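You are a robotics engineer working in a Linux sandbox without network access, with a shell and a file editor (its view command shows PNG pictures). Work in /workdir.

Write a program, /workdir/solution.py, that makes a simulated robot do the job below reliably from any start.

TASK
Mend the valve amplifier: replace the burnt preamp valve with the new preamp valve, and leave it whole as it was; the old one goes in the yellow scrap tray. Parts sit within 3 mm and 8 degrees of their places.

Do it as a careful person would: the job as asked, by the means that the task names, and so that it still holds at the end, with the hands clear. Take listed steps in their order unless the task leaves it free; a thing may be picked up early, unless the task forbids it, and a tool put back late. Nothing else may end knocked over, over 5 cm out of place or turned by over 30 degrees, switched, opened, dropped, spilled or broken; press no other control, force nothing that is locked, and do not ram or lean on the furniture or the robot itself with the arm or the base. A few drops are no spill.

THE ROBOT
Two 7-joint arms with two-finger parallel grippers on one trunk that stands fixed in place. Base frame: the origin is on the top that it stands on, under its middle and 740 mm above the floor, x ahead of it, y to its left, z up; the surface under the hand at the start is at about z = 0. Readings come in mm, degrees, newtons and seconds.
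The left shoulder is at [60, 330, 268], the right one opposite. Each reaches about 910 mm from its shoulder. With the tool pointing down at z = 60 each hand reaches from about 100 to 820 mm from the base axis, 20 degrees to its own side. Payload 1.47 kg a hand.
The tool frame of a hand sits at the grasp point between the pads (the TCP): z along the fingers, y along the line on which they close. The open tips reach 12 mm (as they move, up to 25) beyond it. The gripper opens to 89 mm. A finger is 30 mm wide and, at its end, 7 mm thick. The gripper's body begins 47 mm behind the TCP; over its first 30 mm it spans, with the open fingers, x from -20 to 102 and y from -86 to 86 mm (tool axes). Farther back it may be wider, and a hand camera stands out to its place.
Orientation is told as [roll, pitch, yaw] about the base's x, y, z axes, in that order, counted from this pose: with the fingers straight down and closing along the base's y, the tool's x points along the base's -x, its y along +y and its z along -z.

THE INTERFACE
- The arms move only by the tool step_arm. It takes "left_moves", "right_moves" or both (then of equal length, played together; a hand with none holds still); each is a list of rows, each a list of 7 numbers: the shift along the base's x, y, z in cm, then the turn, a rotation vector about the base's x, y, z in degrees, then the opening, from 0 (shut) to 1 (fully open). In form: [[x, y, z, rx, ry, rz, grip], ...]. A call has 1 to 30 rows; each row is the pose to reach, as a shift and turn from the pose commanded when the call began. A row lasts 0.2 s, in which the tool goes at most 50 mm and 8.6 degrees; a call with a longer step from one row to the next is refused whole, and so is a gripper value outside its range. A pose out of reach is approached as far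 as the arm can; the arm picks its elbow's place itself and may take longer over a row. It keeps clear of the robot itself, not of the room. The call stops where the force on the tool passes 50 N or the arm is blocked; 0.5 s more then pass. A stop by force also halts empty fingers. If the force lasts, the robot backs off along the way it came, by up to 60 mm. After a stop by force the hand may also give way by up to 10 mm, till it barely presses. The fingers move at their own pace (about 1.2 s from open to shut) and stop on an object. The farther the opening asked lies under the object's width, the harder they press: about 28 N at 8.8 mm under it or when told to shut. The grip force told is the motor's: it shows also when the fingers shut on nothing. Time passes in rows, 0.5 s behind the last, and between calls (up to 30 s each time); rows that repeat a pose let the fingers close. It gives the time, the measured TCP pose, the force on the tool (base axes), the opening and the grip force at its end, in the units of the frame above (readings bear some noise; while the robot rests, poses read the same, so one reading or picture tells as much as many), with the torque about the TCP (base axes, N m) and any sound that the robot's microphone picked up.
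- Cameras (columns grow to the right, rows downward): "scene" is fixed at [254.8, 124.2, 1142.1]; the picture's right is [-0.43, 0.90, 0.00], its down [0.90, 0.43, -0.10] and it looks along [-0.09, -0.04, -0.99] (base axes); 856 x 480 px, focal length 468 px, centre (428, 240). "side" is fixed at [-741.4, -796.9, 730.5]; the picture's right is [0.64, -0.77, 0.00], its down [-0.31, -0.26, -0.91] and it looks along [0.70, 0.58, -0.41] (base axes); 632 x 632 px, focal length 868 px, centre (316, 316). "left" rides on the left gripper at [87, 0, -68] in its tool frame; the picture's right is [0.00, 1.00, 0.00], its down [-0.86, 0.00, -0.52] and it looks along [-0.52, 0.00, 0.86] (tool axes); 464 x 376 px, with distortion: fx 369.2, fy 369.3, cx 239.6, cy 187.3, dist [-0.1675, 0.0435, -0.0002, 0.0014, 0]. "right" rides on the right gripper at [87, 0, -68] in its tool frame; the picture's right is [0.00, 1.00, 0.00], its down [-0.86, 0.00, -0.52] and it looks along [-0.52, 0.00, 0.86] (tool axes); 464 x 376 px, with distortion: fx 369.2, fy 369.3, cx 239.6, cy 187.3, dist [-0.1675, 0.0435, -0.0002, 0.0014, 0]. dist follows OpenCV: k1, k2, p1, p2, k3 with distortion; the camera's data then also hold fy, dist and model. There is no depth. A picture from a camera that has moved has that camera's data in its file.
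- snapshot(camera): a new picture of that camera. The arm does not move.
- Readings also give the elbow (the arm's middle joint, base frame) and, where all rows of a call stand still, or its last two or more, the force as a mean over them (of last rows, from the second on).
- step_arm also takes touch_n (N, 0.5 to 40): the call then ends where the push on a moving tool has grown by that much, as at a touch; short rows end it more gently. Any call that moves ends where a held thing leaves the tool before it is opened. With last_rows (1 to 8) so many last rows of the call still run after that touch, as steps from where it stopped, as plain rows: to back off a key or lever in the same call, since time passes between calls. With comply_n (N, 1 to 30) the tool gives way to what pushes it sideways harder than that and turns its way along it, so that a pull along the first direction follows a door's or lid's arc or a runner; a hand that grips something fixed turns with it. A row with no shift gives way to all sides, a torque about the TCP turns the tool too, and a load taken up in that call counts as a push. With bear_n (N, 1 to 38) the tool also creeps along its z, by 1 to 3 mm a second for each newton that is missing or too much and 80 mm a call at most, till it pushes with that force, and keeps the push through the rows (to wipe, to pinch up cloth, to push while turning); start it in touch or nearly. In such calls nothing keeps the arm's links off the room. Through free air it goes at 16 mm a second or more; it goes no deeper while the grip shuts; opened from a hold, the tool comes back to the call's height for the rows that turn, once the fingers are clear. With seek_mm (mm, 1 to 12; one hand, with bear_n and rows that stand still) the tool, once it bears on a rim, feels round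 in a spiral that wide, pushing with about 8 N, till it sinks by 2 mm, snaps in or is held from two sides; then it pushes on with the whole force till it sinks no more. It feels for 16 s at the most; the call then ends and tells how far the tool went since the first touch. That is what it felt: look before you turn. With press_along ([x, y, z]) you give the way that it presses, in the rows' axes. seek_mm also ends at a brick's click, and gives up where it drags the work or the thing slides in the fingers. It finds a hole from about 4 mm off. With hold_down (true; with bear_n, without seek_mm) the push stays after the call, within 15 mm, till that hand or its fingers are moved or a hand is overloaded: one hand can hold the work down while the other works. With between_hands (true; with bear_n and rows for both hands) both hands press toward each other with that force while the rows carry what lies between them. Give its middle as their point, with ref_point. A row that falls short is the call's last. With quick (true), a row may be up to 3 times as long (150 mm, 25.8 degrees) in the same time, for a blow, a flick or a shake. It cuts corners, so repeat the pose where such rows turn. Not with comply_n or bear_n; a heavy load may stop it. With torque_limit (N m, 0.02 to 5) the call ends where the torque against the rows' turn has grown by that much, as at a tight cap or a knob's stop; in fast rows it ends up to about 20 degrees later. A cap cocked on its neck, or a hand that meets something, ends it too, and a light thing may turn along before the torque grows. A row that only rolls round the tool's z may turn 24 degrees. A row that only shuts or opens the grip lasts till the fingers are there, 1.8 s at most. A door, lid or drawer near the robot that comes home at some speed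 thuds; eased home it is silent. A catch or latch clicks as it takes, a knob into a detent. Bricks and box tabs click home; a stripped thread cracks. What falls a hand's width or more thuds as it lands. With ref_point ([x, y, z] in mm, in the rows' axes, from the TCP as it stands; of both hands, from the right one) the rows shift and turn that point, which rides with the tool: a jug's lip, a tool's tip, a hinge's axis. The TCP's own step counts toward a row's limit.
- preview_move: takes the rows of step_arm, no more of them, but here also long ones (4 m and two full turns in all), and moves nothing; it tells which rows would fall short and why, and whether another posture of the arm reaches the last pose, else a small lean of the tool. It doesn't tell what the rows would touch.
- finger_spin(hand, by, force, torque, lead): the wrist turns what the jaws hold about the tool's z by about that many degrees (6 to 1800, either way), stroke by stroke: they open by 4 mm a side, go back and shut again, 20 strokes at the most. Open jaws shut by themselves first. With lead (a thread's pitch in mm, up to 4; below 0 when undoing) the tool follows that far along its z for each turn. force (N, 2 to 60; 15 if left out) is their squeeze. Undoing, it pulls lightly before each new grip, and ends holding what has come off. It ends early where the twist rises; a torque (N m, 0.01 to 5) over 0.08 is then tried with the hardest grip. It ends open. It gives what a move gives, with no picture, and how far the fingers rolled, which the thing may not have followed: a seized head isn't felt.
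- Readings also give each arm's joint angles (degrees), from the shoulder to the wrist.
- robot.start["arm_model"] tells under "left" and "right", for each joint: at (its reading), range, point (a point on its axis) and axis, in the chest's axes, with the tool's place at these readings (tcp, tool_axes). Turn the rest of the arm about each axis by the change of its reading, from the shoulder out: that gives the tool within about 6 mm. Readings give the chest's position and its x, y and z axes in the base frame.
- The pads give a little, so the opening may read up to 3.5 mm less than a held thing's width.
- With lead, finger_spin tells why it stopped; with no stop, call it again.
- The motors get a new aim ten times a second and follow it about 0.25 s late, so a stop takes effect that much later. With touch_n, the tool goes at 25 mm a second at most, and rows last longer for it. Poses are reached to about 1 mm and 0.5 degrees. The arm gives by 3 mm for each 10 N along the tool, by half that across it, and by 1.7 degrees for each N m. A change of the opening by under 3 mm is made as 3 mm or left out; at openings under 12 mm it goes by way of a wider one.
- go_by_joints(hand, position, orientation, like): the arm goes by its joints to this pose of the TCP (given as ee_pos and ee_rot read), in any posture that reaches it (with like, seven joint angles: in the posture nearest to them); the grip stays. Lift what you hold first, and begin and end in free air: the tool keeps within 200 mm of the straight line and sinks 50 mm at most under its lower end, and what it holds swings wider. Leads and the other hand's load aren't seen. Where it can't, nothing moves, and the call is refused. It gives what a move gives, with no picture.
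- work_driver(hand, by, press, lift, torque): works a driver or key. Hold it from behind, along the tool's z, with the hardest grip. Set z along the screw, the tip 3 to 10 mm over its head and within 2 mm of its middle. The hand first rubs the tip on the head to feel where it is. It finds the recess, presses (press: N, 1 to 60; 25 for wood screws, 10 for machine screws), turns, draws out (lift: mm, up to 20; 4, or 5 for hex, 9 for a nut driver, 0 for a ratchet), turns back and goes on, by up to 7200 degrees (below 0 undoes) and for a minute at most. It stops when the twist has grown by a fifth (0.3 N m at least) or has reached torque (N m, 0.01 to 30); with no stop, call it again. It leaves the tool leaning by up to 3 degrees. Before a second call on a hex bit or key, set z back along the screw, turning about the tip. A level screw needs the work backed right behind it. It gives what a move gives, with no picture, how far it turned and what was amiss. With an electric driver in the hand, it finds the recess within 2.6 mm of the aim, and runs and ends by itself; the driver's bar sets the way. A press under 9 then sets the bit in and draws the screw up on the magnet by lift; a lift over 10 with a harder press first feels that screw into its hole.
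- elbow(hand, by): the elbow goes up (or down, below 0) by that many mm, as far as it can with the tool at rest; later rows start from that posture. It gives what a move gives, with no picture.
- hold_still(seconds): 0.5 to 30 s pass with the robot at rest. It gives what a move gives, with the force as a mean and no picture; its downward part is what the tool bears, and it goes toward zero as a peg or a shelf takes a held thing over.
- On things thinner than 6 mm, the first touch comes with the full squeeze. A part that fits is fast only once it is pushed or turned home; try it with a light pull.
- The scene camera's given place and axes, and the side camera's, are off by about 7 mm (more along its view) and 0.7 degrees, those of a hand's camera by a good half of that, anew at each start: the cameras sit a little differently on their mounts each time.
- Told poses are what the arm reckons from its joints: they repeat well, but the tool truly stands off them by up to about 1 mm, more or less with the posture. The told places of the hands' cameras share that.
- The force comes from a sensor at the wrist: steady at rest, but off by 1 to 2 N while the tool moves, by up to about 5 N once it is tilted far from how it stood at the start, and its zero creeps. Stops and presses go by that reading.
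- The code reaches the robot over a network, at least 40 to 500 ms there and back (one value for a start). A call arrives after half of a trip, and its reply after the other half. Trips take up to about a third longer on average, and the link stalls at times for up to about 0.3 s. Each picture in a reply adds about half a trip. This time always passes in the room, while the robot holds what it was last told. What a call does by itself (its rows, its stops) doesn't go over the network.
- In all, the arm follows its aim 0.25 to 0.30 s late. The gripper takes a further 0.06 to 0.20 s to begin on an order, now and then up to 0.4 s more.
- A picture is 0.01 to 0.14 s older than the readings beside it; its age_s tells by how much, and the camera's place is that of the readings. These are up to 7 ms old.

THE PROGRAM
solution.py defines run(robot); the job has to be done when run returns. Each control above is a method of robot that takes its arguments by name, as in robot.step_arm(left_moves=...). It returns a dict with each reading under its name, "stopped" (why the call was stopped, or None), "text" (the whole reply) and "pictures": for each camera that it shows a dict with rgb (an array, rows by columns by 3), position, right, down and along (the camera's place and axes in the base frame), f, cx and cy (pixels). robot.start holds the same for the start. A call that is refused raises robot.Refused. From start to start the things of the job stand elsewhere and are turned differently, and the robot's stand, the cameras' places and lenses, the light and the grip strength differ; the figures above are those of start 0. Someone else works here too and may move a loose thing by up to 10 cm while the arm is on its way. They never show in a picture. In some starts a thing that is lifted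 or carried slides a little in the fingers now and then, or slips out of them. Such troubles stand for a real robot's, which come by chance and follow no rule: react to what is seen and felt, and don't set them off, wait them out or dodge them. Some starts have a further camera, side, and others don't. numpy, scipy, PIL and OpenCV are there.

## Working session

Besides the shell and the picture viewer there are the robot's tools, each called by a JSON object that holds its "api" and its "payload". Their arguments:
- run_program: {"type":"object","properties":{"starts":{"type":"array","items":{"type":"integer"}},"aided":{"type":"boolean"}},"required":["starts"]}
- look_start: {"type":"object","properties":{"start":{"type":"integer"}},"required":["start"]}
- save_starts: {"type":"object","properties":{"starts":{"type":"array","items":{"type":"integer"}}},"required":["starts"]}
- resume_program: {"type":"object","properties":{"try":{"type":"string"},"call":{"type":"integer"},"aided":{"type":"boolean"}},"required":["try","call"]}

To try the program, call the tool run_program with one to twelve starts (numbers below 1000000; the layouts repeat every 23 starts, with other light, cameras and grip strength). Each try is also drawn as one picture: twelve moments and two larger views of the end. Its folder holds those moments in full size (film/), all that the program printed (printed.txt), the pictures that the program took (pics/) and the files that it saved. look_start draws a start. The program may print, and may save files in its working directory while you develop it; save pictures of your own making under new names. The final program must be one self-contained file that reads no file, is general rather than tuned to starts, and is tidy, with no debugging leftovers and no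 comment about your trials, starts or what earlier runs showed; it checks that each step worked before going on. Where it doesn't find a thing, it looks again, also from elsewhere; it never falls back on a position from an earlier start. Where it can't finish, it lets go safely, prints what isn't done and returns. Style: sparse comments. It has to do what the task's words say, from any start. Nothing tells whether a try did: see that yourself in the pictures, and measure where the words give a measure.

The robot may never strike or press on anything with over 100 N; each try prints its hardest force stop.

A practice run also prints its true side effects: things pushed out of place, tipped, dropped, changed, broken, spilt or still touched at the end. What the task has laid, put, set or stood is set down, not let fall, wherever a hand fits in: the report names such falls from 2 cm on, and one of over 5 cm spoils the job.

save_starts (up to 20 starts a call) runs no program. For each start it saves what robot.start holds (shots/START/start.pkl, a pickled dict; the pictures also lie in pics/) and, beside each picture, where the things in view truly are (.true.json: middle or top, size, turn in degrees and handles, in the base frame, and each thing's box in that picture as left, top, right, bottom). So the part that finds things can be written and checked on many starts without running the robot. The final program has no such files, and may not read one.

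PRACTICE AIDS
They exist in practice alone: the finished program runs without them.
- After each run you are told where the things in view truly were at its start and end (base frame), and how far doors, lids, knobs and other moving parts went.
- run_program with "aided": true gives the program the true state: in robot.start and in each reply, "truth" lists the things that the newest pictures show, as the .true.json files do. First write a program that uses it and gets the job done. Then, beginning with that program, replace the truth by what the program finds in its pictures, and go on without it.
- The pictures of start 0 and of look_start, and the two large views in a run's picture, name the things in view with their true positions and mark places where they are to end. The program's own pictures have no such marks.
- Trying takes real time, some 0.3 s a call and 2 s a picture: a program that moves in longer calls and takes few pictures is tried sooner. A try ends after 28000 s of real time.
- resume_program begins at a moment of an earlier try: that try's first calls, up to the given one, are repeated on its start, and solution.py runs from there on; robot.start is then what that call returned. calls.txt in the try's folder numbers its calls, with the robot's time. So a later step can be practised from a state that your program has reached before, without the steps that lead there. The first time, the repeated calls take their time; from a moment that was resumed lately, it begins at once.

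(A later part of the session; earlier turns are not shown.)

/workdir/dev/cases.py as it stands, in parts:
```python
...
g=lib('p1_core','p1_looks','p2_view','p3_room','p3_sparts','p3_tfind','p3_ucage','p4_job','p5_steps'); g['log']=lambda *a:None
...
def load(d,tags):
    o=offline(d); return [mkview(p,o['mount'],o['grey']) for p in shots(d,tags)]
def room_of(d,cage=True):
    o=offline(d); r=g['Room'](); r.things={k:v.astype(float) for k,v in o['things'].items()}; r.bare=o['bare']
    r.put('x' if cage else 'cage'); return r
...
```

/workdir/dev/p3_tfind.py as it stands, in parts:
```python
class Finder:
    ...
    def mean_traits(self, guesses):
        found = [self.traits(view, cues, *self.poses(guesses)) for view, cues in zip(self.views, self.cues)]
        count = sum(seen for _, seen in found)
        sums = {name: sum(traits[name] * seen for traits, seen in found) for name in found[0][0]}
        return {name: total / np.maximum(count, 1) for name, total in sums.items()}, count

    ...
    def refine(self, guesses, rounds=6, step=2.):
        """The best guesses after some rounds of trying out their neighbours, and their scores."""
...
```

View /tmp/m.png

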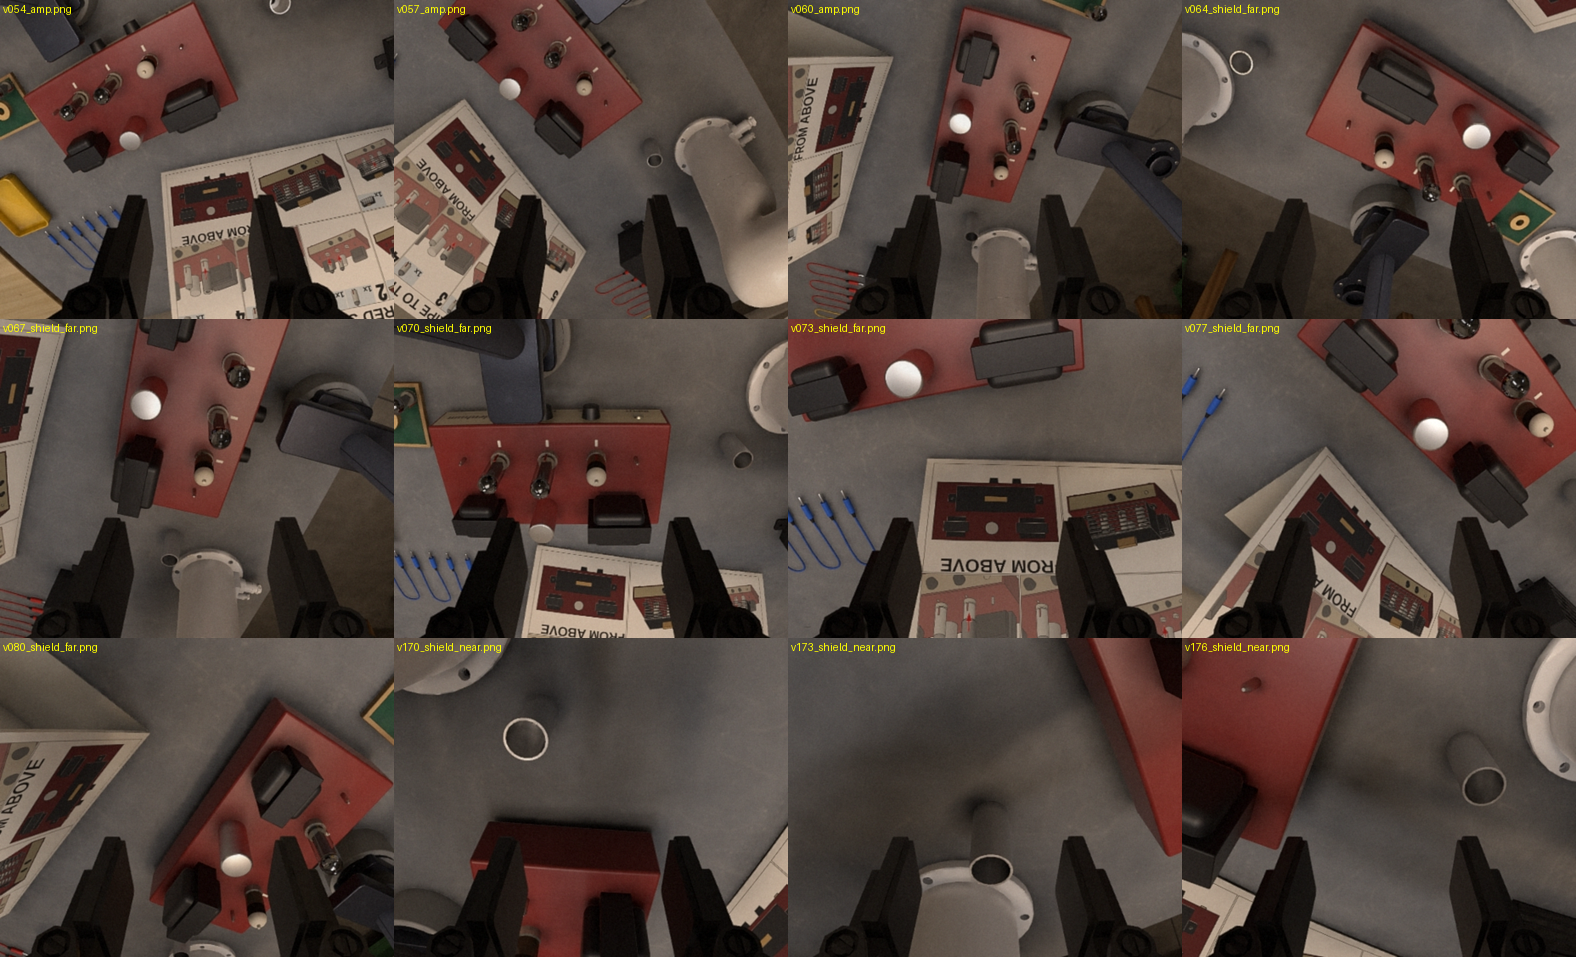

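```bash
cd /workdir/dev; cat p1_looks.py | cut -c1-1500; echo ----; cat train_s.py; echo ----; cat hook_flip.py; echo ----; cat t_flip.py | head -40; echo ----; cat cases.py; echo ----; cat rodlab.py | head -60; ls /tmp/*.pkl 2>/dev/null
```

```text
LOOKS = {
    'new valve': (dict(busy_cap=4.8, busy_body=1.3, busy_ground=-4, tint=-6.9, band=-1.5, core=0.5, sharp_side=3.5, dark_head=4.6, sharp_head=5.3, dark_foot=-3.2, sharp_foot=5.7, dark_neck=2.5, sharp_neck=3.7, rings=1, busy_pins=-0.3, bias=-21.3),
                  dict(busy_cap=5.6, busy_body=-0.4, busy_ground=-1.3, tint=-4.7, cap=1.3, core=1.2, sharp_side=0.6, dark_head=4, sharp_head=3.5, dark_foot=0.7, sharp_foot=3.8, dark_neck=-0.3, sharp_neck=0.9, rings=6.2, pins=1.9, busy_pins=1.1, busy_pip=3.7, busy_beyond=-1.3, bright_pins=1.8, stripe=4.1, bias=-19.2)),
    'burnt valve': (dict(tint=1.4, cap=2.2, band=-1.9, core=-0.9, sharp_side=1.2, dark_head=-2.7, sharp_head=0.9, sharp_foot=1.3, dark_neck=-1.5, rings=3, bias=-12.2),
                    dict(cap=1.4, band=-3.4, dark_side=2.1, sharp_side=2.8, dark_head=-3.8, sharp_head=1.4, sharp_foot=1.7, dark_neck=-3, rings=-1.4, pip=-0.6, comb_cap=-1.8, busy_pins=0.9, busy_pip=1.9, bright_pins=0.5, stripe=1.9, bias=-18.2)),
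    'shield': (dict(dark_side=-0.4, sharp_side=1.5, dark_head=-3.6, sharp_head=0.5, dark_neck=-3.8, sharp_neck=1.2, hole=5.2, streak=-0.5, bias=-11.1),
               dict(tint=-2.2, cap=-1.3, band=0.7, core=2, dark_side=-3.6, dark_head=0.6, sharp_head=-1.8, sharp_foot=2.2, sharp_neck=8.3, hole=7.4, face_lip=-6, mouth=7.9, lip=7.9, mouth_spot=-3.9, face_seen=-1.5, mouth_seen=-3, ends=5.9, comb=9.6, streak=2.6, bias=-19.1))}
----
import sys,time; sys.path.insert(0,'/workdir/dev')
from train2 import *
from multiprocessing import Pool
F_='/tmp/data_s2.pkl'
def sets():
    for case in all_cases():
        if case['k']!='s' or case['t']['tilt']>170: continue
        if case['key'] in('27_78s165',): case['sets']={k:v for k,v in list(case['sets'].items())[:6]}
        yield case
def work(case):
    out={}; rng=np.random.default_rng(int(time.time()*1e3)%10**6)
    d,key=case['d'],case['key']; rod=Shield(); H,A=true_pose(case)
    for tag,V,room in view_sets(case):
        far='far' in tag
        if len(V)<2: continue
        M_=[np.eye(3)-np.outer(v.axes[:,2],v.axes[:,2]) for v in V]; aim=np.linalg.solve(sum(M_)+1e-6*np.eye(3),sum(m@v.eye for m,v in zip(M_,V)))
        away=d>'015' and np.linalg.norm((aim-H)[:2])>(150 if far else 50)
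        f=Finder(rod,V,room,aim if away else H+rng.normal(0,25 if far else 4,3)*[1,1,0])
        S=f.seeds(190 if far else 45)
        S=S[np.argsort(-f.score(S))]; X,s=f.refine(S)
        Xa=np.r_[f.refine(S[S[:,4]>0],1,1.5)[0],f.refine(S[S[:,4]>0],3)[0],X[X[:,4]>0]]
        mid=lambda H,A:H-A*28.5
        def errs(X):
            Hs,As=f.poses(X); return np.linalg.norm(mid(Hs,As)-mid(H,A),axis=1),np.degrees(np.arccos(np.clip(As@A,-1,1)))
        def feats(X):
            F,c=f.mean_traits(X); return np.array(list(F.values())).T,c,list(F)
        M,cnt,names=feats(Xa); sa=f.score(Xa); err,ang=errs(Xa)
        pen=sa-sum(w*(M[:,names.index(n)] if n in names else 1) for n,w in rod.looks[1].items())
        bad=((err>13)|(np.minimum(ang,180-ang)>30))&(cnt>0)
        D=dict(names=names,neg=np.c_[M,np.minimum(pen,0)*(pen<-.6)][bad][np.argsort(-sa[bad])][:30],pos=None,far=far,off=np.zeros((0,len(names))),flip=None)
        Xt=true_X(f,H,A); msg=''
        if Xt[0,4]==90 and not away:
            fl=Xt.copy(); fl[0,:2]=(H-A*57)[:2]; fl[0,3]+=180
            near=lambda X:X+rng.normal(size=(60,5)).clip(-1.7,1.7)*[.8,.8,0,0,0]
            def best(X):
                C=near(X); sc=f.score(C); return C[sc.argmax()][None],sc.max()
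            (Xb,st),(Fb,sf)=best(Xt),best(fl)
            P,c,_=feats(Xb)
            if c[0]>0:
                D['pos']=P[0]; D['flip']=feats(Fb)[0][0]
                C=Xt+rng.normal(size=(400,5))*[4,4,0,9,0]; e,a=errs(C); C=C[(e>3.5)|(a>7)]; C=C[np.argsort(-f.score(C))[:8]]; D['off']=feats(C)[0]
            G,sg=f.refine(np.r_[X[:1],f.guess(f.pose(X[0])@Pose(UP*57,spin([0,180,0])))].repeat(6,0),4,1.)
            e,a=errs(G[:1]); msg=f"{key} {tag} n{c[0]} true {st:.1f} flip {sf:.1f} best {sg[0]:.1f} rival {sa[bad].max() if bad.any() else -9:.1f} err {e[0]:.1f} ang {a[0]:.0f}"
            D['stat']=(far,st,sf,e[0],a[0],sa[bad].max() if bad.any() else -9)
        elif bad.any() and sa[bad].max()>-3: msg=f"{key} {tag} AWAY/UP rival {sa[bad].max():.1f} {Xa[bad][sa[bad].argmax()].round()}"
        D['msg']=msg; out[key,tag]=D
    return out
def mine(verbose):
    DATA=pickle.load(open(F_,'rb')) if os.path.exists(F_) else {}
    with Pool(2) as pool:
        for out in pool.imap(work,list(sets())):
            for k,D in out.items():
                if k in DATA and DATA[k]['names']==D['names']:
                    D['neg']=np.r_[DATA[k]['neg'],D['neg']][-120:]; D['off']=np.r_[DATA[k]['off'],D['off']][-24:]
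                DATA[k]=D
                if verbose and D['msg']: print(D['msg'],flush=True)
    pickle.dump(DATA,open(F_,'wb'))
    for far in (0,1):
        s=np.array([D['stat'] for D in DATA.values() if 'stat' in D and D['far']==far],float)
        print('far' if far else 'near',len(s),'true mean %.1f min %.1f'%(s[:,1].mean(),s[:,1].min()),'wrong way',(s[:,4]>90).sum(),'err>4',((s[:,3]>4)|(np.minimum(s[:,4],180-s[:,4])>8)).sum(),'median err %.1f'%np.median(s[:,3]),'rival>true',(s[:,5]>s[:,1]).sum(),flush=True)
def solve(drop=()):
    D=list(pickle.load(open(F_,'rb')).values()); names=D[0]['names']; use=np.array([n not in drop for n in names])
    Q=[v for v in D if v['pos'] is not None]
    P=np.array([v['pos'] for v in Q]); N_=[v['neg'] for v in D if len(v['neg'])]
    Nf=np.concatenate(N_); idx=np.repeat(np.arange(len(N_)),[len(n) for n in N_])
    Fl=np.array([v['pos']-v['flip'] for v in Q]); Wf=np.array([.25 if v['far'] else 1.5 for v in Q])
    Of=np.concatenate([v['pos']-v['off'] for v in Q]); Wo=np.concatenate([np.full(len(v['off']),(.3 if v['far'] else 1)/len(v['off'])) for v in Q])
    sig=lambda z:1/(1+np.exp(-z))
    def loss(x):
        w=x[:-1]*use; zp=P@w+x[-1]; z=Nf[:,:-1]@w+x[-1]+Nf[:,-1]
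        e=np.exp(np.minimum(2*z,60)); S=np.bincount(idx,e)+1e-30; zz=np.log(S)/2
        l=np.logaddexp(0,1.5-zp).sum()+np.logaddexp(0,zz+1).sum()*.7+(Wf*np.logaddexp(0,1-Fl@w)).sum()+(Wo*np.logaddexp(0,1-Of@w)).sum()+.02*(w**2).sum()+.2*np.sqrt(w**2+.003).sum()
        gp=-sig(1.5-zp); gn=.7*sig(zz+1)[idx]*e/S[idx]
        return l,np.r_[(P.T@gp+Nf[:,:-1].T@gn-Fl.T@(Wf*sig(1-Fl@w))-Of.T@(Wo*sig(1-Of@w))+.04*w+.2*w/np.sqrt(w**2+.003))*use,gp.sum()+gn.sum()]
    r=minimize(loss,np.zeros(len(names)+1),jac=True); w=r.x
    small=abs(w[:-1])<.3; w[-1]+=P.mean(0)[small]@w[:-1][small]
    W={**{n:float(round(x,1)) for n,x,sm in zip(names,w,small) if not sm},'bias':float(round(w[-1],1))}
    print('loss %.1f'%r.fun,W,flush=True); return W
def store(W):
    L=lib('p1_looks')['LOOKS']; L['shield']=(L['shield'][0],W); write(L); LOOKS['shield']=L['shield']
if __name__=='__main__':
    n=int(sys.argv[1])
    for i in range(n):
        mine(i==n-1 and '-v' in sys.argv)
        if '-n' not in sys.argv: store(solve(sys.argv[2].split(',') if len(sys.argv)>2 else ()))
----

def hook(job):
    rng=np.random.default_rng(int(job.robot.start['pictures']['left']['rgb'].sum()))
    spy=job.robot; real=spy.__getattr__('step_arm')
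    plan=[['shield',0,int(rng.integers(21,25))]]
    log('PLAN',plan); st=dict(last=None,count={},flips=0)
    def step(**kw):
        part=job.held; rows=kw['left_moves']
        if part is not st['last'] and part: st['count'][part.name]=st['count'].get(part.name,-1)+1
        st['last']=part
        for pl in plan:
            if part and pl[0]==part.name and st['count'][part.name]>=pl[1] and len(kw)==1 and rows[0][6]==0 and len(rows)>2:
                if pl[2]>=len(rows): pl[2]-=len(rows); continue
                k=pl[2]; plan.remove(pl)
                rows=rows[:k]+[r[:6]+[(part.span+12)/OPEN] for r in (rows+rows[-1:]*2)[k:k+2]]
                real(left_moves=rows); o=real(left_moves=[[0,0,0,0,0,0,0]]); log('DROP',part.name,o['left_ee_pos'])
                return dict(o,stopped='left the tool')
        return real(**kw)
    spy.step_arm=step
    loc=job.locate_rod
    def locate_rod(rod,count):
        v=loc(rod,count)
        if not rod.upright() and not st['flips']:
            st['flips']+=1; rod.pose=rod.pose@Pose(UP*57,spin([0,180,0])); log('FLIPPED')
        return v
    job.locate_rod=locate_rod
    job.scrap_old_valve=job.fit_new_valve=job.put_cage_on=lambda:None
----
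from cases import *
import sys
runs=sorted(glob.glob('/workdir/runs/0[1-4]*_start*'))
for d in runs:
    d=d.split('/')[-1]
    if not os.path.exists(f'/workdir/runs/{d}/pics.pkl'): continue
    P=pickle.load(open(f'/workdir/runs/{d}/pics.pkl','rb'))
    groups=[];prev=None
    for p in P:
        if p['tag'] in('shield_near','snear'):
            if prev not in('shield_near','snear') or len(groups[-1])>=3: groups.append([])
            groups[-1].append(p['n'])
        prev=p['tag']
    if not groups: continue
    V={v.info['n']:v for v in load(d,['shield_near','snear'])}
    for G in groups:
        views=[V[n] for n in G]
        T=[t for v in views for t in (v.info['truth'] or []) if t['name']=='valve shield']
        if not T or abs(T[-1]['tilt']-90)>5: continue
        t=T[-1]; c=np.array(t['centre'],float)
        rod=g['Shield'](); room=room_of(d,False); F=g['Finder'](rod,views,room,c)
        if min(np.linalg.norm(v.on_plane(np.array([[240,187.]]),c[2])[0]-c) for v in views)>70: continue
        gs,sc=F.search(45)
        pose=F.pose(gs[0]); flip=pose@g['Pose']([0,0,57],g['spin']([180,0,0]))
        g2,s2=F.refine(F.guess(flip).repeat(6,0),4,1.)
        tr,_=F.mean_traits(np.r_[gs[:1],g2[:1]])
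        print(d,G,'T',t['centre'],t['yaw'],'found',gs[0].round(0),round(sc[0],1),'flip',g2[0].round(0),round(s2[0],1),'hole',tr['hole'].round(2),'mouth',tr['mouth'].round(2),flush=True)
----
import sys,pickle,os; sys.path.insert(0,'/workdir/dev')
from ds import *
import types
g=lib('p1_core','p1_looks','p2_view','p3_room','p3_sparts','p3_tfind','p3_ucage','p4_job','p5_steps'); g['log']=lambda *a:None
N={'v':'new preamp valve','d':'new preamp valve','s':'valve shield','o':'burnt preamp valve'}
START=pickle.load(open('/workdir/shots/0/start.pkl','rb'))
def offline(d):
    """mount, grey, room things for a run"""
    f=f'/tmp/cache_{d}.pkl'
    if os.path.exists(f): return pickle.load(open(f,'rb'))
    S=[p for p in shots(d) if p['tag']=='survey']
    job=g['Job'](types.SimpleNamespace(start=START))
    job.shots=[(p['pic'],np.array(p['pos'],float),g['camera_axes'](p['pic'])@TOLD[1].T) for p in S]; job.told=TOLD
    pictures=[s[0] for s in job.shots]; job.mount=g['measure_mount'](pictures,TOLD); job.grey=np.median([g['light_and_hue'](p['rgb'])[1] for p in pictures],(0,1,2))
    far=job.map_table(); near=[mkview(p,job.mount,job.grey) for p in shots(d,['cage_round','cage'])[:3]]
    try: job.align(far,near); job.map_table()
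    except g['Trouble'] as e: print(d,'no align',len(near))
    out=dict(mount=job.mount,grey=job.grey,things={k:v.astype(np.float16) for k,v in job.room.things.items()},bare=job.room.bare)
    pickle.dump(out,open(f,'wb')); return out
def mkview(p,mount,grey):
    q=p['pic']; T=np.array([q[k] for k in('right','down','along')]).T@TOLD[1].T
    v=g['View'](q,np.array(p['pos'],float),T,mount,p['w'],grey); v.info=p; return v
def load(d,tags):
    o=offline(d); return [mkview(p,o['mount'],o['grey']) for p in shots(d,tags)]
def room_of(d,cage=True):
    o=offline(d); r=g['Room'](); r.things={k:v.astype(float) for k,v in o['things'].items()}; r.bare=o['bare']
    r.put('x' if cage else 'cage'); return r
RUNS=[d.split('/')[-1] for d in sorted(glob.glob('/workdir/runs/01[0-4]_*'))]
def cases(runs=RUNS):
    for d in runs:
        P=pickle.load(open(f'/workdir/runs/{d}/pics.pkl','rb'))
        for k in 'vsod':
            T=[t for p in P if p['tag'] in(k+'far',k+'near') for t in p['truth'] if t['name']==N[k]]
            if T: yield d,k,T[-1]
----
import sys,time; sys.path.insert(0,'/workdir/dev')
from cases import *
globals().update({k:v for k,v in g.items() if k not in('log',)})
np.set_printoptions(precision=2,suppress=True,linewidth=220)
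FLIP={('013_start12','o'),('013_start2','d'),('013_start23','d'),('013_start5','s'),('013_start8','o'),('014_start42','v')}
NOSIGN={('012_start4','d'),('013_start11','s'),('013_start2','s')}
GEO={'v':(10.5,54,7.5,39.5,1),'d':(10.5,54,7.5,39.5,1),'o':(10.5,54,7.5,39.5,1),'s':(13,57,0,57,0)}
def true_pose(d,k,t):
    c=np.array(t['centre']); y=np.radians(t['yaw']+90+180*((d,k) in FLIP)); ti=np.radians(t['tilt'])
    a=np.array([np.cos(y)*np.sin(ti),np.sin(y)*np.sin(ti),np.cos(ti)]); r,L,s0,s1,_=GEO[k]
    if t['tilt']<5: c[2]=t['foot_top_z'][0]+L/2
    return c+a*(s1-L/2),a
def cues(v):
    slope=np.hypot(*np.gradient(v.light))
    return np.dstack([v.light,slope/(slope+.04),np.minimum(np.linalg.norm(v.hue,axis=2),.4),v.clear]).astype(np.float32)
NAMES='dside dhead dfoot dneck eside ehead efoot eneck bcap bbody bout tint hole fhole cap band core'.split()
def traits(k,v,H,A):
    r,L,s0,s1,dome=GEO[k]
    ray=v.eye-H; dist=np.linalg.norm(ray,axis=1,keepdims=True); ray=ray/dist
    kap=(A*ray).sum(1,keepdims=True); e=unit(np.cross(A,ray)+1e-6); n=np.cross(ray,e)
    head,foot,U,W=(v.pixel(X)@[1,1j] for X in (H,H-A*(s1-s0),H+r*e,H+r*n))
    U,W,head,foot=(U-head)[:,None],(W-head)[:,None],head[:,None],foot[:,None]
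    shrink=dist/(dist+kap*(s1-s0))-1
    def at(s,x,y):
        z=head+(foot-head)*s+(1+shrink*s)*(U*x+W*y)
        return sample(v.cues,np.stack([z.real,z.imag],-1))
    t=np.radians(np.linspace(25,155,5)); c,s=np.cos(t),np.sin(t); ak=abs(kap)
    st=np.repeat([.1,.37,.63,.9],2); sd=np.tile([1,-1],4)
    G=[[at(st,sd*(1+o),0),at(0,c*(1+o),s*(np.maximum(ak,dome)+o)),at(1,c*(1+o),-s*(ak+o)),at(0,c*.85,-s*(kap*.85+o+.15*kap))] for o in(-.26,.28)]
    dark=[np.tanh((b[...,0]-a[...,0])/.25).mean(1) for a,b in zip(*G)]
    edge=[np.tanh(abs(b[...,0]-a[...,0])/.25+abs(b[...,2]-a[...,2])/.2).mean(1) for a,b in zip(*G)]
    t=np.arange(6)*np.pi/3; c,s=np.cos(t),np.sin(t)
    cap=at(0,.38*c,.38*s+.25*dome*(1-ak))
    x=np.tile([-.45,0,.45],3); body=at(np.repeat([.2,.5,.8],3),x,-kap*np.sqrt(1-x*x))
    out=np.concatenate(G[1][:3],1); inn=np.concatenate([G[0][0],G[0][1],cap,body],1)
    hole=lambda q:np.tanh((at(q,.72*c,.72*s*ak)[...,0]-at(q,.15*c,.15*s*ak)[...,0]-.2)/.4).mean(1)
    Lout=np.median(out[...,0],1)[:,None]
    rel=lambda P:np.tanh((P[...,0]-Lout)/.4).mean(1)
    kk=kap[:,0]
    F=np.c_[np.array(dark).T,np.array(edge).T,np.concatenate([cap,G[0][1]],1)[...,1].mean(1),body[...,1].mean(1),out[...,1].mean(1),inn[...,2].mean(1)*2.5,
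            hole(0)*np.clip(kk*3-.3,0,1),hole(1)*np.clip(-kk*3-.3,0,1),rel(cap),rel(body[:,:3]),rel(body[:,3:])]
    return F,np.concatenate([out,inn],1)[...,3].min(1)>.5
def feats(k,V,room,H,A):
    tot=0;cnt=0
    for v in V:
        F,ok=traits(k,v,H,A)
        ok=ok&room.in_sight(v.eye,H+UP*4)
        tot=tot+F*ok[:,None]; cnt=cnt+ok
    return tot/np.maximum(cnt,1)[:,None],cnt
def pose(k,X):
    r,L,s0,s1,dome=GEO[k]
    x,y,level,az,tilt=X.T; az,tilt=np.radians(az),np.radians(tilt); c,s=np.cos(tilt),np.sin(tilt)
    z=level+np.maximum(r*np.maximum(s,dome),np.maximum(s1*c+(6 if dome else r)*s,(s1-s0)*c+r*s))
    return np.c_[x,y,z],np.c_[s*np.cos(az),s*np.sin(az),c]
def score(k,V,room,X,w,full=False):
    H,A=pose(k,X); F,cnt=feats(k,V,room,H,A)
    r,L,s0,s1,dome=GEO[k]
    sunk=np.maximum(room.depth(H[:,None]-A[:,None]*np.array([0,.5,1])[:,None]*(s1-s0))+2,0)
    s=(F@w[:-1]+w[-1])
    s=np.where(s>0,s*np.sqrt(cnt/len(V)),s)-9*(cnt==0)-np.minimum(sunk/6,5)-((X[:,4]!=0)&(X[:,4]!=90))*(.7+4*(X[:,4]<32)+4*(room.near[room.cells(H)]<X[:,2]+8))
/tmp/cache_010_start18.pkl
/tmp/cache_010_start5.pkl
/tmp/cache_011_start18.pkl
/tmp/cache_012_start0.pkl
/tmp/cache_012_start4.pkl
/tmp/cache_013_start11.pkl
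/tmp/cache_013_start12.pkl
/tmp/cache_013_start2.pkl
/tmp/cache_013_start23.pkl
/tmp/cache_013_start5.pkl
/tmp/cache_013_start6.pkl
/tmp/cache_013_start8.pkl
/tmp/cache_013_start9.pkl
/tmp/cache_014_start30.pkl
/tmp/cache_014_start33.pkl
/tmp/cache_014_start37.pkl
/tmp/cache_014_start38.pkl
/tmp/cache_014_start40.pkl
/tmp/cache_014_start41.pkl
/tmp/cache_014_start42.pkl
/tmp/cache_014_start43.pkl
/tmp/cache_014_start44.pkl
/tmp/cache_014_start45.pkl
/tmp/cache_014_start51.pkl
/tmp/cache_015_start1.pkl
/tmp/cache_016_start1.pkl
/tmp/cache_016_start18.pkl
/tmp/cache_016_start19.pkl
/tmp/cache_016_start5.pkl
/tmp/cache_019_start60.pkl
/tmp/cache_019_start61.pkl
/tmp/cache_019_start62.pkl
/tmp/cache_019_start63.pkl
/tmp/cache_019_start64.pkl
/tmp/cache_019_start65.pkl
/tmp/cache_019_start66.pkl
/tmp/cache_019_start67.pkl
/tmp/cache_020_start18.pkl
/tmp/cache_020_start19.pkl
/tmp/cache_020_start2.pkl
/tmp/cache_020_start5.pkl
/tmp/cache_023_start26.pkl
/tmp/cache_023_start27.pkl
/tmp/cache_023_start28.pkl
/tmp/cache_023_start29.pkl
/tmp/cache_023_start31.pkl
/tmp/cache_023_start41.pkl
/tmp/cache_024_start27.pkl
/tmp/cache_024_start28.pkl
/tmp/cache_024_start29.pkl
/tmp/cache_024_start41.pkl
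/tmp/cache_025_start28.pkl
/tmp/cache_025_start41.pkl
/tmp/cache_025_start42.pkl
/tmp/cache_026_start46.pkl
/tmp/cache_026_start47.pkl
/tmp/cache_026_start48.pkl
/tmp/cache_026_start49.pkl
/tmp/cache_026_start53.pkl
/tmp/cache_026_start54.pkl
/tmp/cache_027_start78.pkl
/tmp/cache_027_start79.pkl
/tmp/cache_027_start80.pkl
/tmp/cache_027_start81.pkl
/tmp/cache_027_start82.pkl
/tmp/cache_027_start83.pkl
/tmp/cache_028_start78.pkl
/tmp/cache_028_start84.pkl
/tmp/cache_028_start85.pkl
/tmp/cache_028_start86.pkl
/tmp/cache_028_start89.pkl
/tmp/cache_028_start90.pkl
/tmp/cache_028_start91.pkl
/tmp/cache_029_start0.pkl
/tmp/cache_029_start1.pkl
/tmp/cache_029_start2.pkl
/tmp/cache_029_start3.pkl
/tmp/cache_029_start4.pkl
/tmp/cache_029_start6.pkl
/tmp/cache_029_start7.pkl
/tmp/cache_029_start8.pkl
/tmp/cache_030_start0.pkl
/tmp/cache_030_start1.pkl
/tmp/cache_030_start2.pkl
/tmp/cache_030_start3.pkl
/tmp/cache_030_start4.pkl
/tmp/cache_030_start6.pkl
/tmp/cache_030_start7.pkl
/tmp/cache_030_start8.pkl
/tmp/cache_031_start200.pkl
/tmp/cache_031_start201.pkl
/tmp/cache_031_start202.pkl
/tmp/cache_031_start203.pkl
/tmp/cache_031_start204.pkl
/tmp/cache_031_start205.pkl
/tmp/cache_031_start206.pkl
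/tmp/cache_031_start207.pkl
/tmp/cache_031_start208.pkl
/tmp/cache_031_start209.pkl
/tmp/cache_031_start210.pkl
/tmp/cache_031_start212.pkl
/tmp/cache_032_start213.pkl
/tmp/cache_032_start214.pkl
/tmp/cache_032_start215.pkl
/tmp/cache_032_start216.pkl
/tmp/cache_032_start217.pkl
/tmp/cache_032_start218.pkl
/tmp/cache_032_start219.pkl
/tmp/cache_032_start220.pkl
/tmp/cache_032_start221.pkl
/tmp/cache_032_start222.pkl
/tmp/cache_032_start223.pkl
/tmp/cache_032_start224.pkl
/tmp/cache_033_start225.pkl
/tmp/cache_033_start226.pkl
/tmp/cache_033_start227.pkl
/tmp/cache_033_start228.pkl
/tmp/cache_033_start229.pkl
/tmp/cache_033_start230.pkl
/tmp/cache_033_start231.pkl
/tmp/cache_033_start232.pkl
/tmp/cache_033_start233.pkl
/tmp/cache_033_start234.pkl
/tmp/cache_033_start235.pkl
/tmp/cache_033_start236.pkl
/tmp/cache_034_start235.pkl
/tmp/cache_034_start237.pkl
/tmp/cache_034_start238.pkl
/tmp/cache_034_start239.pkl
/tmp/cache_034_start240.pkl
/tmp/cache_034_start241.pkl
/tmp/cache_034_start242.pkl
/tmp/cache_034_start243.pkl
/tmp/cache_034_start244.pkl
/tmp/cache_034_start245.pkl
/tmp/cache_034_start246.pkl
/tmp/cache_034_start258.pkl
/tmp/cache_035_start247.pkl
/tmp/cache_035_start248.pkl
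/tmp/cache_035_start249.pkl
/tmp/cache_035_start250.pkl
/tmp/cache_035_start251.pkl
/tmp/cache_035_start252.pkl
/tmp/cache_035_start253.pkl
/tmp/cache_035_start254.pkl
/tmp/cache_035_start255.pkl
/tmp/cache_035_start256.pkl
/tmp/cache_035_start257.pkl
/tmp/cache_035_start259.pkl
/tmp/cache_036_start0.pkl
/tmp/cache_036_start1.pkl
/tmp/cache_036_start2.pkl
/tmp/cache_036_start3.pkl
/tmp/cache_037_start2.pkl
/tmp/cache_037_start3.pkl
/tmp/cache_037_start4.pkl
/tmp/cache_037_start5.pkl
/tmp/cache_037_start6.pkl
/tmp/cache_037_start7.pkl
/tmp/cache_038_start10.pkl
/tmp/cache_038_start2.pkl
/tmp/cache_038_start3.pkl
/tmp/cache_038_start7.pkl
/tmp/cache_038_start8.pkl
/tmp/cache_038_start9.pkl
/tmp/cache_039_start10.pkl
/tmp/cache_039_start11.pkl
/tmp/cache_039_start12.pkl
/tmp/cache_039_start13.pkl
/tmp/cache_039_start14.pkl
/tmp/cache_039_start7.pkl
/tmp/cache_040_start260.pkl
/tmp/cache_040_start261.pkl
/tmp/cache_040_start262.pkl
/tmp/cache_040_start263.pkl
/tmp/cache_040_start264.pkl
/tmp/cache_040_start265.pkl
/tmp/cache_040_start266.pkl
/tmp/cache_040_start267.pkl
/tmp/cache_040_start268.pkl
/tmp/cache_040_start269.pkl
/tmp/cache_040_start271.pkl
/tmp/cache_040_start272.pkl
/tmp/cache_041_start0.pkl
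/tmp/cache_041_start1.pkl
/tmp/cache_041_start2.pkl
/tmp/cache_041_start3.pkl
/tmp/cache_041_start4.pkl
/tmp/cache_041_start6.pkl
/tmp/cache_042_start0.pkl
/tmp/cache_042_start1.pkl
/tmp/cache_042_start2.pkl
/tmp/cache_042_start3.pkl
/tmp/cache_042_start4.pkl
/tmp/cache_042_start6.pkl
/tmp/cache_043_start1.pkl
/tmp/cache_043_start12.pkl
/tmp/cache_043_start3.pkl
/tmp/cache_043_start4.pkl
/tmp/cache_043_start7.pkl
/tmp/cache_043_start9.pkl
/tmp/cache_044_start271.pkl
/tmp/cache_044_start273.pkl
/tmp/cache_044_start274.pkl
/tmp/cache_044_start277.pkl
/tmp/cache_044_start278.pkl
/tmp/cache_044_start279.pkl
/tmp/cache_044_start281.pkl
/tmp/cache_045_start282.pkl
/tmp/cache_045_start283.pkl
/tmp/cache_045_start284.pkl
/tmp/cache_045_start285.pkl
/tmp/cache_045_start286.pkl
/tmp/cache_045_start287.pkl
/tmp/cache_045_start288.pkl
/tmp/cache_045_start289.pkl
/tmp/cache_045_start290.pkl
/tmp/cache_045_start291.pkl
/tmp/cache_045_start292.pkl
/tmp/cache_045_start293.pkl
/tmp/cache_046_start294.pkl
/tmp/cache_046_start295.pkl
/tmp/cache_046_start296.pkl
/tmp/cache_046_start297.pkl
/tmp/cache_046_start298.pkl
/tmp/cache_046_start299.pkl
/tmp/cache_046_start300.pkl
/tmp/cache_046_start301.pkl
/tmp/cache_046_start302.pkl
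/tmp/cache_046_start303.pkl
/tmp/cache_046_start304.pkl
/tmp/cache_046_start305.pkl
/tmp/cache_048_start283.pkl
/tmp/cache_048_start286.pkl
/tmp/cache_048_start287.pkl
/tmp/cache_048_start289.pkl
/tmp/cache_048_start290.pkl
/tmp/cache_048_start293.pkl
/tmp/cache_048_start306.pkl
/tmp/cache_048_start307.pkl
/tmp/cache_048_start308.pkl
/tmp/cache_048_start309.pkl
/tmp/cache_048_start310.pkl
/tmp/cache_048_start311.pkl
/tmp/cache_051_start324.pkl
/tmp/cache_051_start325.pkl
/tmp/cache_051_start326.pkl
/tmp/cache_051_start327.pkl
/tmp/cache_051_start328.pkl
/tmp/cache_051_start329.pkl
/tmp/data.pkl
/tmp/data_o.pkl
/tmp/data_s.pkl
/tmp/data_s2.pkl
/tmp/data_v.pkl
/tmp/mc.pkl
/tmp/mounts.pkl
/tmp/mounts2.pkl
/tmp/obs.pkl
/tmp/w.pkl
```

```bash
cd /workdir/runs; grep -lE "\] -?[0-9.]+ 1(7[0-9]|80)$" */log.txt; cat ../dev/dbg.py
```

```text
019_start60/log.txt
029_start1/log.txt
040_start268/log.txt
042_start1/log.txt
042_start4/log.txt
043_start1/log.txt
043_start3/log.txt
043_start7/log.txt
043_start9/log.txt
044_start271/log.txt
051_start329/log.txt
057_start349/log.txt
058_start354/log.txt
058_start358/log.txt

import pickle as _pk
_D={}
def log(*a):
    if a[0]=='TAG': _D['spy'].tag='_'.join(a[1:]).replace(' ','_'); return
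    if a[0] in('found','sight','off','refit','TROUBLE','stripe'): a=a+tuple(_truth(a))
    with open('log.txt','a') as f: print(*[np.round(x,2) if isinstance(x,(np.ndarray,float)) else x for x in a],file=f)
class Spy:
    def __init__(s,r): s.r=r; s.start=r.start; s.Refused=r.Refused; s.n=0; s.truth={}; s.tag=''; s.note(r.start); s.pics=[]; s.last=r.start; _D['spy']=s
    def note(s,o):
        for t in o.get('truth',[]): s.truth[t['name']+('_top' if 'top' in t else '')]=t
    def __getattr__(s,name):
        def call(**kw):
            s.n+=1
            try: o=getattr(s.r,name)(**kw)
            except s.Refused as e:
                log(s.n,name,'REFUSED',str(e)[:200]); raise
            s.note(o)
            opt={k:v for k,v in kw.items() if not k.endswith('_moves') and k not in('position','orientation','like','hand')}
            h='right' if 'right_moves' in kw or kw.get('hand')=='right' else 'left'
            if name=='snapshot':
                p=dict(o['pictures'][kw['camera']]); p.pop('rgb')
                s.pics.append(dict(n=s.n,tag=s.tag,cam=kw['camera'],pic=p,truth=o.get('truth'),pos=s.last['left_ee_pos'],rot=s.last['left_ee_rot'],w=s.last['left_grip_width']))
                cv2.imwrite(f"v{s.n:03d}_{s.tag}.png",o['pictures'][kw['camera']]['rgb'][...,::-1])
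                _pk.dump(s.pics,open('pics.pkl','wb'))
                log(s.n,'snap',s.tag)
            elif name=='preview_move':
                if 'every row is in reach' not in o['text']: log(s.n,'preview',o['text'][:120])
            else:
                s.last=o
                extra=[l[:150] for l in o['text'].split('\n') if not l.startswith(('left_','right_','time','chest','left joints allow','right joints allow'))]
                log(s.n,name[:4],h[0],'t',o['time'],o[h+'_ee_pos'],o[h+'_ee_rot'],'F',o[h+'_contact_force'],'M',o[h+'_moment'],'w',o[h+'_grip_width'],'J',[int(j) for j in o[h+'_joint angles']],opt or '',extra or '')
            return o
        return call

NAMES={'cage':'valve cage','shield':'valve shield','burnt':'burnt preamp valve','new':'new preamp valve','socket':'new preamp valve'}
def _truth(a):
    s=_D['spy']; t=s.truth.get(NAMES.get(s.tag.split('_')[0]))
    return ['| T',t['centre'],t['yaw'],t['tilt']] if t else []
def log_job(job):
    _D['job']=job
    if 'hook' in globals(): hook(job)
```

```bash
cd /workdir/dev; cat > t_head.py <<'E'
from cases import *
np.set_printoptions(precision=2,suppress=True,linewidth=220)
def groups():
    for d in "019_start60 029_start1 040_start268 042_start1 042_start4 043_start1 043_start3 043_start7 043_start9 044_start271 051_start329 057_start349 058_start354 058_start358".split():
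        P=pickle.load(open(f'/workdir/runs/{d}/pics.pkl','rb'))
        G=[];prev=None
        for p in P:
            if p['tag'] in('shield_near','shield_far'):
                if prev!=p['tag'] or len(G[-1])>=3: G.append([])
                G[-1].append(p['n'])
            prev=p['tag']
        if not G: continue
        V={v.info['n']:v for v in load(d,['shield_near','shield_far'])}
        n=0
        for ns in G:
            views=[V[i] for i in ns]
            T=[t for v in views for t in (v.info['truth'] or []) if t['name']=='valve shield']
            if len(T)<2 or T[-1]['tilt']<170: continue
            n+=1
            if n>8: break
            yield d,ns,views,T[-1]
if __name__=='__main__':
  for d,ns,views,t in groups():
    c=np.array(t['centre'],float); rod=g['Shield'](); F=g['Finder'](rod,views,room_of(d,False),c)
    poses=F.poses
    def p2(G):
        H,A=poses(G); H[:,2]=np.maximum(H[:,2],G[:,2]); return H,A
    F.poses=p2
    out=[]
    for tilt in (0,180):
        G,s=F.refine(np.array([[*c[:2],round(c[2]-28.5),0,tilt]]).repeat(6,0),3,.7); out+=[round(s[0],1),(G[0,:2]-c[:2]).round(1)]
    tr,cnt=F.mean_traits(G[:1])
    print(d,ns,views[0].info['tag'],c,*out,cnt,{k:round(float(tr[k][0]),2) for k in('mouth','lip','mouth_spot','sharp_foot','sharp_neck','sharp_side','ends','comb','core','cap')},flush=True)
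E
OMP_NUM_THREADS=1 python3 t_head.py
```

```text
019_start60 [158, 161, 164] shield_far [ 239. -181.   29.] -8.6 [-2.9 -1.1] -7.8 [-0.2  1.7] [3] {'mouth': 0.37, 'lip': 0.96, 'mouth_spot': -0.36, 'sharp_foot': 0.74, 'sharp_neck': 0.35, 'sharp_side': 0.64, 'ends': 0.0, 'comb': 0.0, 'core': -0.33, 'cap': -0.34}
019_start60 [168, 171, 174] shield_near [ 239. -181.   29.] -23.4 [0. 0.] -31.4 [0. 0.] [0] {'mouth': 0.0, 'lip': 0.0, 'mouth_spot': 0.0, 'sharp_foot': 0.0, 'sharp_neck': 0.0, 'sharp_side': 0.0, 'ends': 0.0, 'comb': 0.0, 'core': 0.0, 'cap': 0.0}
019_start60 [177, 180, 183] shield_near [ 239. -181.   29.] -11.6 [ 2.2 -2.3] -7.8 [1.2 3.1] [1] {'mouth': 0.73, 'lip': 0.98, 'mouth_spot': 0.19, 'sharp_foot': 0.99, 'sharp_neck': 0.67, 'sharp_side': 0.65, 'ends': -0.05, 'comb': -0.12, 'core': -0.21, 'cap': -0.31}
040_start268 [208, 211, 214] shield_far [164. 648.  29.] -10.4 [-3.6 -0.6] -6.3 [ 0.1 -0.3] [3] {'mouth': 0.38, 'lip': 0.97, 'mouth_spot': -0.62, 'sharp_foot': 0.94, 'sharp_neck': 0.35, 'sharp_side': 0.61, 'ends': 0.0, 'comb': 0.0, 'core': -0.31, 'cap': -0.33}
040_start268 [218, 221, 225] shield_far [164. 648.  29.] -8.7 [ 3.2 -1.6] -7.2 [-0.2 -0.5] [3] {'mouth': 0.32, 'lip': 0.94, 'mouth_spot': -0.55, 'sharp_foot': 0.97, 'sharp_neck': 0.41, 'sharp_side': 0.81, 'ends': -0.01, 'comb': -0.01, 'core': -0.49, 'cap': -0.5}
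040_start268 [228, 232, 235] shield_far [164. 648.  29.] -14.8 [3.8 1.8] -5.1 [-0.4 -2.4] [2] {'mouth': 0.59, 'lip': 0.94, 'mouth_spot': -0.33, 'sharp_foot': 0.99, 'sharp_neck': 0.6, 'sharp_side': 0.49, 'ends': 0.02, 'comb': -0.1, 'core': -0.17, 'cap': -0.42}
040_start268 [238, 241, 244] shield_far [164. 648.  29.] -15.5 [-3.1  2.4] -7.1 [-1.1 -0.5] [1] {'mouth': 0.61, 'lip': 0.98, 'mouth_spot': -0.35, 'sharp_foot': 1.0, 'sharp_neck': 0.53, 'sharp_side': 0.45, 'ends': 0.01, 'comb': -0.12, 'core': -0.22, 'cap': -0.41}
040_start268 [247, 251, 254] shield_far [164. 648.  29.] -23.4 [0. 0.] -31.4 [0. 0.] [0] {'mouth': 0.0, 'lip': 0.0, 'mouth_spot': 0.0, 'sharp_foot': 0.0, 'sharp_neck': 0.0, 'sharp_side': 0.0, 'ends': 0.0, 'comb': 0.0, 'core': 0.0, 'cap': 0.0}
040_start268 [258, 262, 266] shield_far [164. 648.  29.] -23.4 [0. 0.] -31.4 [0. 0.] [0] {'mouth': 0.0, 'lip': 0.0, 'mouth_spot': 0.0, 'sharp_foot': 0.0, 'sharp_neck': 0.0, 'sharp_side': 0.0, 'ends': 0.0, 'comb': 0.0, 'core': 0.0, 'cap': 0.0}
040_start268 [270, 274, 277] shield_far [164. 648.  29.] -23.4 [0. 0.] -31.4 [0. 0.] [0] {'mouth': 0.0, 'lip': 0.0, 'mouth_spot': 0.0, 'sharp_foot': 0.0, 'sharp_neck': 0.0, 'sharp_side': 0.0, 'ends': 0.0, 'comb': 0.0, 'core': 0.0, 'cap': 0.0}
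040_start268 [280, 283, 286] shield_far [164. 648.  29.] -23.4 [0. 0.] -31.4 [0. 0.] [0] {'mouth': 0.0, 'lip': 0.0, 'mouth_spot': 0.0, 'sharp_foot': 0.0, 'sharp_neck': 0.0, 'sharp_side': 0.0, 'ends': 0.0, 'comb': 0.0, 'core': 0.0, 'cap': 0.0}
058_start354 [64, 67, 70] shield_far [139. 256.  29.] -10.9 [-3.6 -0.6] -5.3 [ 0.2 -0.5] [3] {'mouth': 0.37, 'lip': 0.96, 'mouth_spot': -0.4, 'sharp_foot': 0.9, 'sharp_neck': 0.5, 'sharp_side': 0.53, 'ends': -0.01, 'comb': -0.03, 'core': -0.02, 'cap': -0.16}
058_start354 [73, 77, 80] shield_far [139. 256.  29.] -23.4 [0. 0.] -31.4 [0. 0.] [0] {'mouth': 0.0, 'lip': 0.0, 'mouth_spot': 0.0, 'sharp_foot': 0.0, 'sharp_neck': 0.0, 'sharp_side': 0.0, 'ends': 0.0, 'comb': 0.0, 'core': 0.0, 'cap': 0.0}
058_start354 [84, 87, 90] shield_far [139. 256.  29.] -3.1 [-1.9  1.5] -15.1 [ 1.1 -0.4] [1] {'mouth': -0.43, 'lip': 0.82, 'mouth_spot': -0.53, 'sharp_foot': 0.84, 'sharp_neck': 0.31, 'sharp_side': 0.93, 'ends': 0.0, 'comb': 0.0, 'core': -0.1, 'cap': 0.07}
058_start354 [93, 96, 99] shield_far [139. 256.  29.] -8.3 [1.6 3.2] -5.6 [ 0.3 -0.8] [3] {'mouth': 0.35, 'lip': 0.99, 'mouth_spot': -0.52, 'sharp_foot': 0.79, 'sharp_neck': 0.57, 'sharp_side': 0.68, 'ends': 0.01, 'comb': -0.04, 'core': -0.35, 'cap': -0.31}
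058_start354 [102, 106, 110] shield_far [139. 256.  29.] -23.4 [0. 0.] -31.4 [0. 0.] [0] {'mouth': 0.0, 'lip': 0.0, 'mouth_spot': 0.0, 'sharp_foot': 0.0, 'sharp_neck': 0.0, 'sharp_side': 0.0, 'ends': 0.0, 'comb': 0.0, 'core': 0.0, 'cap': 0.0}
058_start354 [114, 117, 121] shield_far [139. 256.  29.] -23.4 [0. 0.] -31.4 [0. 0.] [0] {'mouth': 0.0, 'lip': 0.0, 'mouth_spot': 0.0, 'sharp_foot': 0.0, 'sharp_neck': 0.0, 'sharp_side': 0.0, 'ends': 0.0, 'comb': 0.0, 'core': 0.0, 'cap': 0.0}
058_start354 [142, 145, 148] shield_far [139. 256.  29.] -11.1 [3.5 2. ] -6.4 [ 0.9 -0.4] [3] {'mouth': 0.37, 'lip': 0.97, 'mouth_spot': -0.44, 'sharp_foot': 0.91, 'sharp_neck': 0.43, 'sharp_side': 0.54, 'ends': 0.01, 'comb': -0.05, 'core': -0.06, 'cap': -0.2}
058_start354 [151, 154, 157] shield_far [139. 256.  29.] -23.4 [0. 0.] -31.4 [0. 0.] [0] {'mouth': 0.0, 'lip': 0.0, 'mouth_spot': 0.0, 'sharp_foot': 0.0, 'sharp_neck': 0.0, 'sharp_side': 0.0, 'ends': 0.0, 'comb': 0.0, 'core': 0.0, 'cap': 0.0}
```

```bash
cd /workdir/dev; sed -n 1,80p train2.py; cp -r /workdir/dev/p*.py old/k/../ 2>/dev/null; mkdir -p old/l; cp p*.py old/l/; rm -f old/p[1-5]_*.py; ls old
```

```text
import sys,time; sys.path.insert(0,'/workdir/dev')
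from cases import *
from labels import *
globals().update({k:v for k,v in g.items() if k not in('log',)})
from scipy.optimize import minimize
np.set_printoptions(precision=2,suppress=True,linewidth=220)
rng=np.random.default_rng(1)
ROD={'v':('new valve',True),'d':('new valve',True),'o':('burnt valve',True),'s':('shield',False)}
def true_X(f,H,A):
    X=np.array([[H[0],H[1],0,bearing(A),round(np.degrees(np.arccos(np.clip(A[2],-1,1))))]],float)
    if X[0,4]>85: X[0,4]=90
    if X[0,4]<5: X[0,4]=0
    X[0,2]=H[2]-f.poses(X)[0][0,2]
    if abs(X[0,2])<3: X[0,2]=0
    return X
def write(L):
    out='\n\nLOOKS = {\n'
    for n,two in L.items():
        out+=f"    '{n}': ("+(',\n'+' '*(len(n)+9)).join('dict('+', '.join(f'{a}={b:g}' for a,b in w.items())+')' for w in two)+'),\n'
    open('/workdir/dev/p1_looks.py','w').write(out[:-2]+'}\n')
def mine(kinds,verbose,only=None):
  for case in all_cases():
    d,k,t,key=case['d'],case['k'],case['t'],case['key']
    kk='v' if k=='d' else k
    if kk not in kinds or (only and only not in key): continue
    rod=Valve(ROD[k][0]) if ROD[k][1] else Shield(); H,A=true_pose(case)
    f_=f'/tmp/data_{kk}.pkl'; DATA=DD.setdefault(kk,pickle.load(open(f_,'rb')) if os.path.exists(f_) else {})
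    for tag,V,room in view_sets(case):
        t0=time.time(); far='far' in tag
        M_=[np.eye(3)-np.outer(v.axes[:,2],v.axes[:,2]) for v in V]; aim=np.linalg.solve(sum(M_)+1e-6*np.eye(3),sum(m@v.eye for m,v in zip(M_,V)))
        away=d>'015' and len(V)>1 and np.linalg.norm((aim-H)[:2])>(150 if far else 50)
        if len(V)<2 and d>'015': continue
        f=Finder(rod,V,room,aim if away else H+rng.normal(0,25 if far else 4,3)*[1,1,0])
        S=f.seeds(150 if far else 60)
        if not len(S): continue
        S=S[np.argsort(-f.score(S))]
        X,s=f.refine(S); tt=time.time()-t0
        Xa=np.r_[X,f.refine(S,1,1.5)[0],f.refine(S[S[:,4]==0],3)[0],f.refine(S[S[:,4]>0],3)[0]]
        Xt0=true_X(f,H,A)
        if Xt0[0,4]==90:
            fl=Xt0.copy(); fl[0,:2]=(H-A*(2*rod.top-rod.length))[:2]; fl[0,3]+=180; Xa=np.r_[Xa,f.refine(fl.repeat(3,0),4,1.5)[0]]
        sa=f.score(Xa); F,cnt=f.mean_traits(Xa); Hs,As=f.poses(Xa)
        mid=lambda H,A:H-A*(rod.top-rod.length/2)
        err=np.linalg.norm(mid(Hs,As)-mid(H,A),axis=1); ang=np.degrees(np.arccos(np.clip(As@A,-1,1)))
        bad=((err>13)|(ang>40))&(cnt>0)
        Xt,st=f.refine(Xt0.repeat(4,0),4,.6); Ft,ct=f.mean_traits(Xt[:1]); names=list(F)
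        M=np.array([F[n] for n in names]).T; pen=sa-np.where(Xa[:,4]==0,*(sum(w*F.get(n,1) for n,w in l.items()) for l in rod.looks))
        D=DATA.setdefault((key,tag),dict(neg=np.zeros((0,len(names)+2)))); D['names']=names
        D['pos']=np.r_[[Ft[n][0] for n in names],Xt[0,4]==0] if ct[0]>0 and not case.get('hard') and not away else None; D['w']=1+1.5*(15<Xt0[0,4]<75)
        new=np.c_[M,Xa[:,4]==0,np.minimum(pen,0)*(pen<-.6)][bad][np.argsort(-sa[bad])]
        D['neg']=np.r_[D['neg'],new[new[:,-2]==0][:30],new[new[:,-2]==1][:20]][-250:]
        ok=err[0]<6 and ang[0]<15; riv=sa[bad].max() if bad.any() else -9
        if away:
            if riv>-3.5: print(key,tag,'AWAY rival %.1f'%riv,X[0].round(),flush=True)
        elif not ok or verbose or st[0]<0 or riv>st[0]-1: print(key,tag.ljust(5),'t%d'%Xt0[0,4],len(V),ct[0],'%.1fs'%tt,'OK ' if ok else 'BAD','true %.1f'%st[0],'best %.1f'%s[0],'rival %.1f'%riv,'err %.1f ang %.0f'%(err[0],ang[0]),X[0].round() if not ok else '',flush=True)
  for kk in DD: pickle.dump(DD[kk],open(f'/tmp/data_{kk}.pkl','wb'))
def solve(kinds):
  for kk in kinds:
    D=list(pickle.load(open(f'/tmp/data_{kk}.pkl','rb')).values()); names=D[0]['names']; two=[]
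    for up in (1,0):
        P=np.array([v['pos'][:-1] for v in D if v['pos'] is not None and v['pos'][-1]==up]).reshape(-1,len(names))
        Wp=np.array([v.get('w',1) for v in D if v['pos'] is not None and v['pos'][-1]==up])
        N_=[v['neg'][v['neg'][:,-2]==up] for v in D]; N_=[n for n in N_ if len(n)]
        Nf=np.concatenate(N_); idx=np.repeat(np.arange(len(N_)),[len(n) for n in N_]); k=len(P)/len(N_)
        def loss(w):
            zp=P@w[:-1]+w[-1]; z=Nf[:,:-2]@w[:-1]+w[-1]+Nf[:,-1]
            e=np.exp(np.minimum(2*z,60)); S=np.bincount(idx,e)+1e-30; zz=np.log(S)/2
            l=(Wp*np.logaddexp(0,1-zp)).sum()+np.logaddexp(0,zz).sum()*k**.5+.05*(w[:-1]**2).sum()+.25*np.sqrt(w[:-1]**2+.003).sum()
            gp=-Wp/(1+np.exp(zp-1)); gn=(k**.5/(1+np.exp(-zz)))[idx]*e/S[idx]
            return l,np.r_[P.T@gp+Nf[:,:-2].T@gn+.1*w[:-1]+.25*w[:-1]/np.sqrt(w[:-1]**2+.003),gp.sum()+gn.sum()]
        w=minimize(loss,np.zeros(len(names)+1),jac=True).x
        small=abs(w[:-1])<.3; w[-1]+=P.mean(0)[small]@w[:-1][small]
        two.append({**{n:round(x,1) for n,x,sm in zip(names,w,small) if not sm},'bias':round(w[-1],1)})
        print(kk,'up' if up else 'lying',len(P),{a:float(b) for a,b in two[-1].items()})
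    L=lib('p1_looks')['LOOKS']; L[ROD[kk][0]]=tuple(two); write(L); LOOKS[ROD[kk][0]]=tuple(two)
DD={}
if __name__=='__main__':
    import io,contextlib
    n=int(sys.argv[2])
    for i in range(n):
b
c
d
e
f
final_050.py
final_054.py
g
h
i
j
k
l
```

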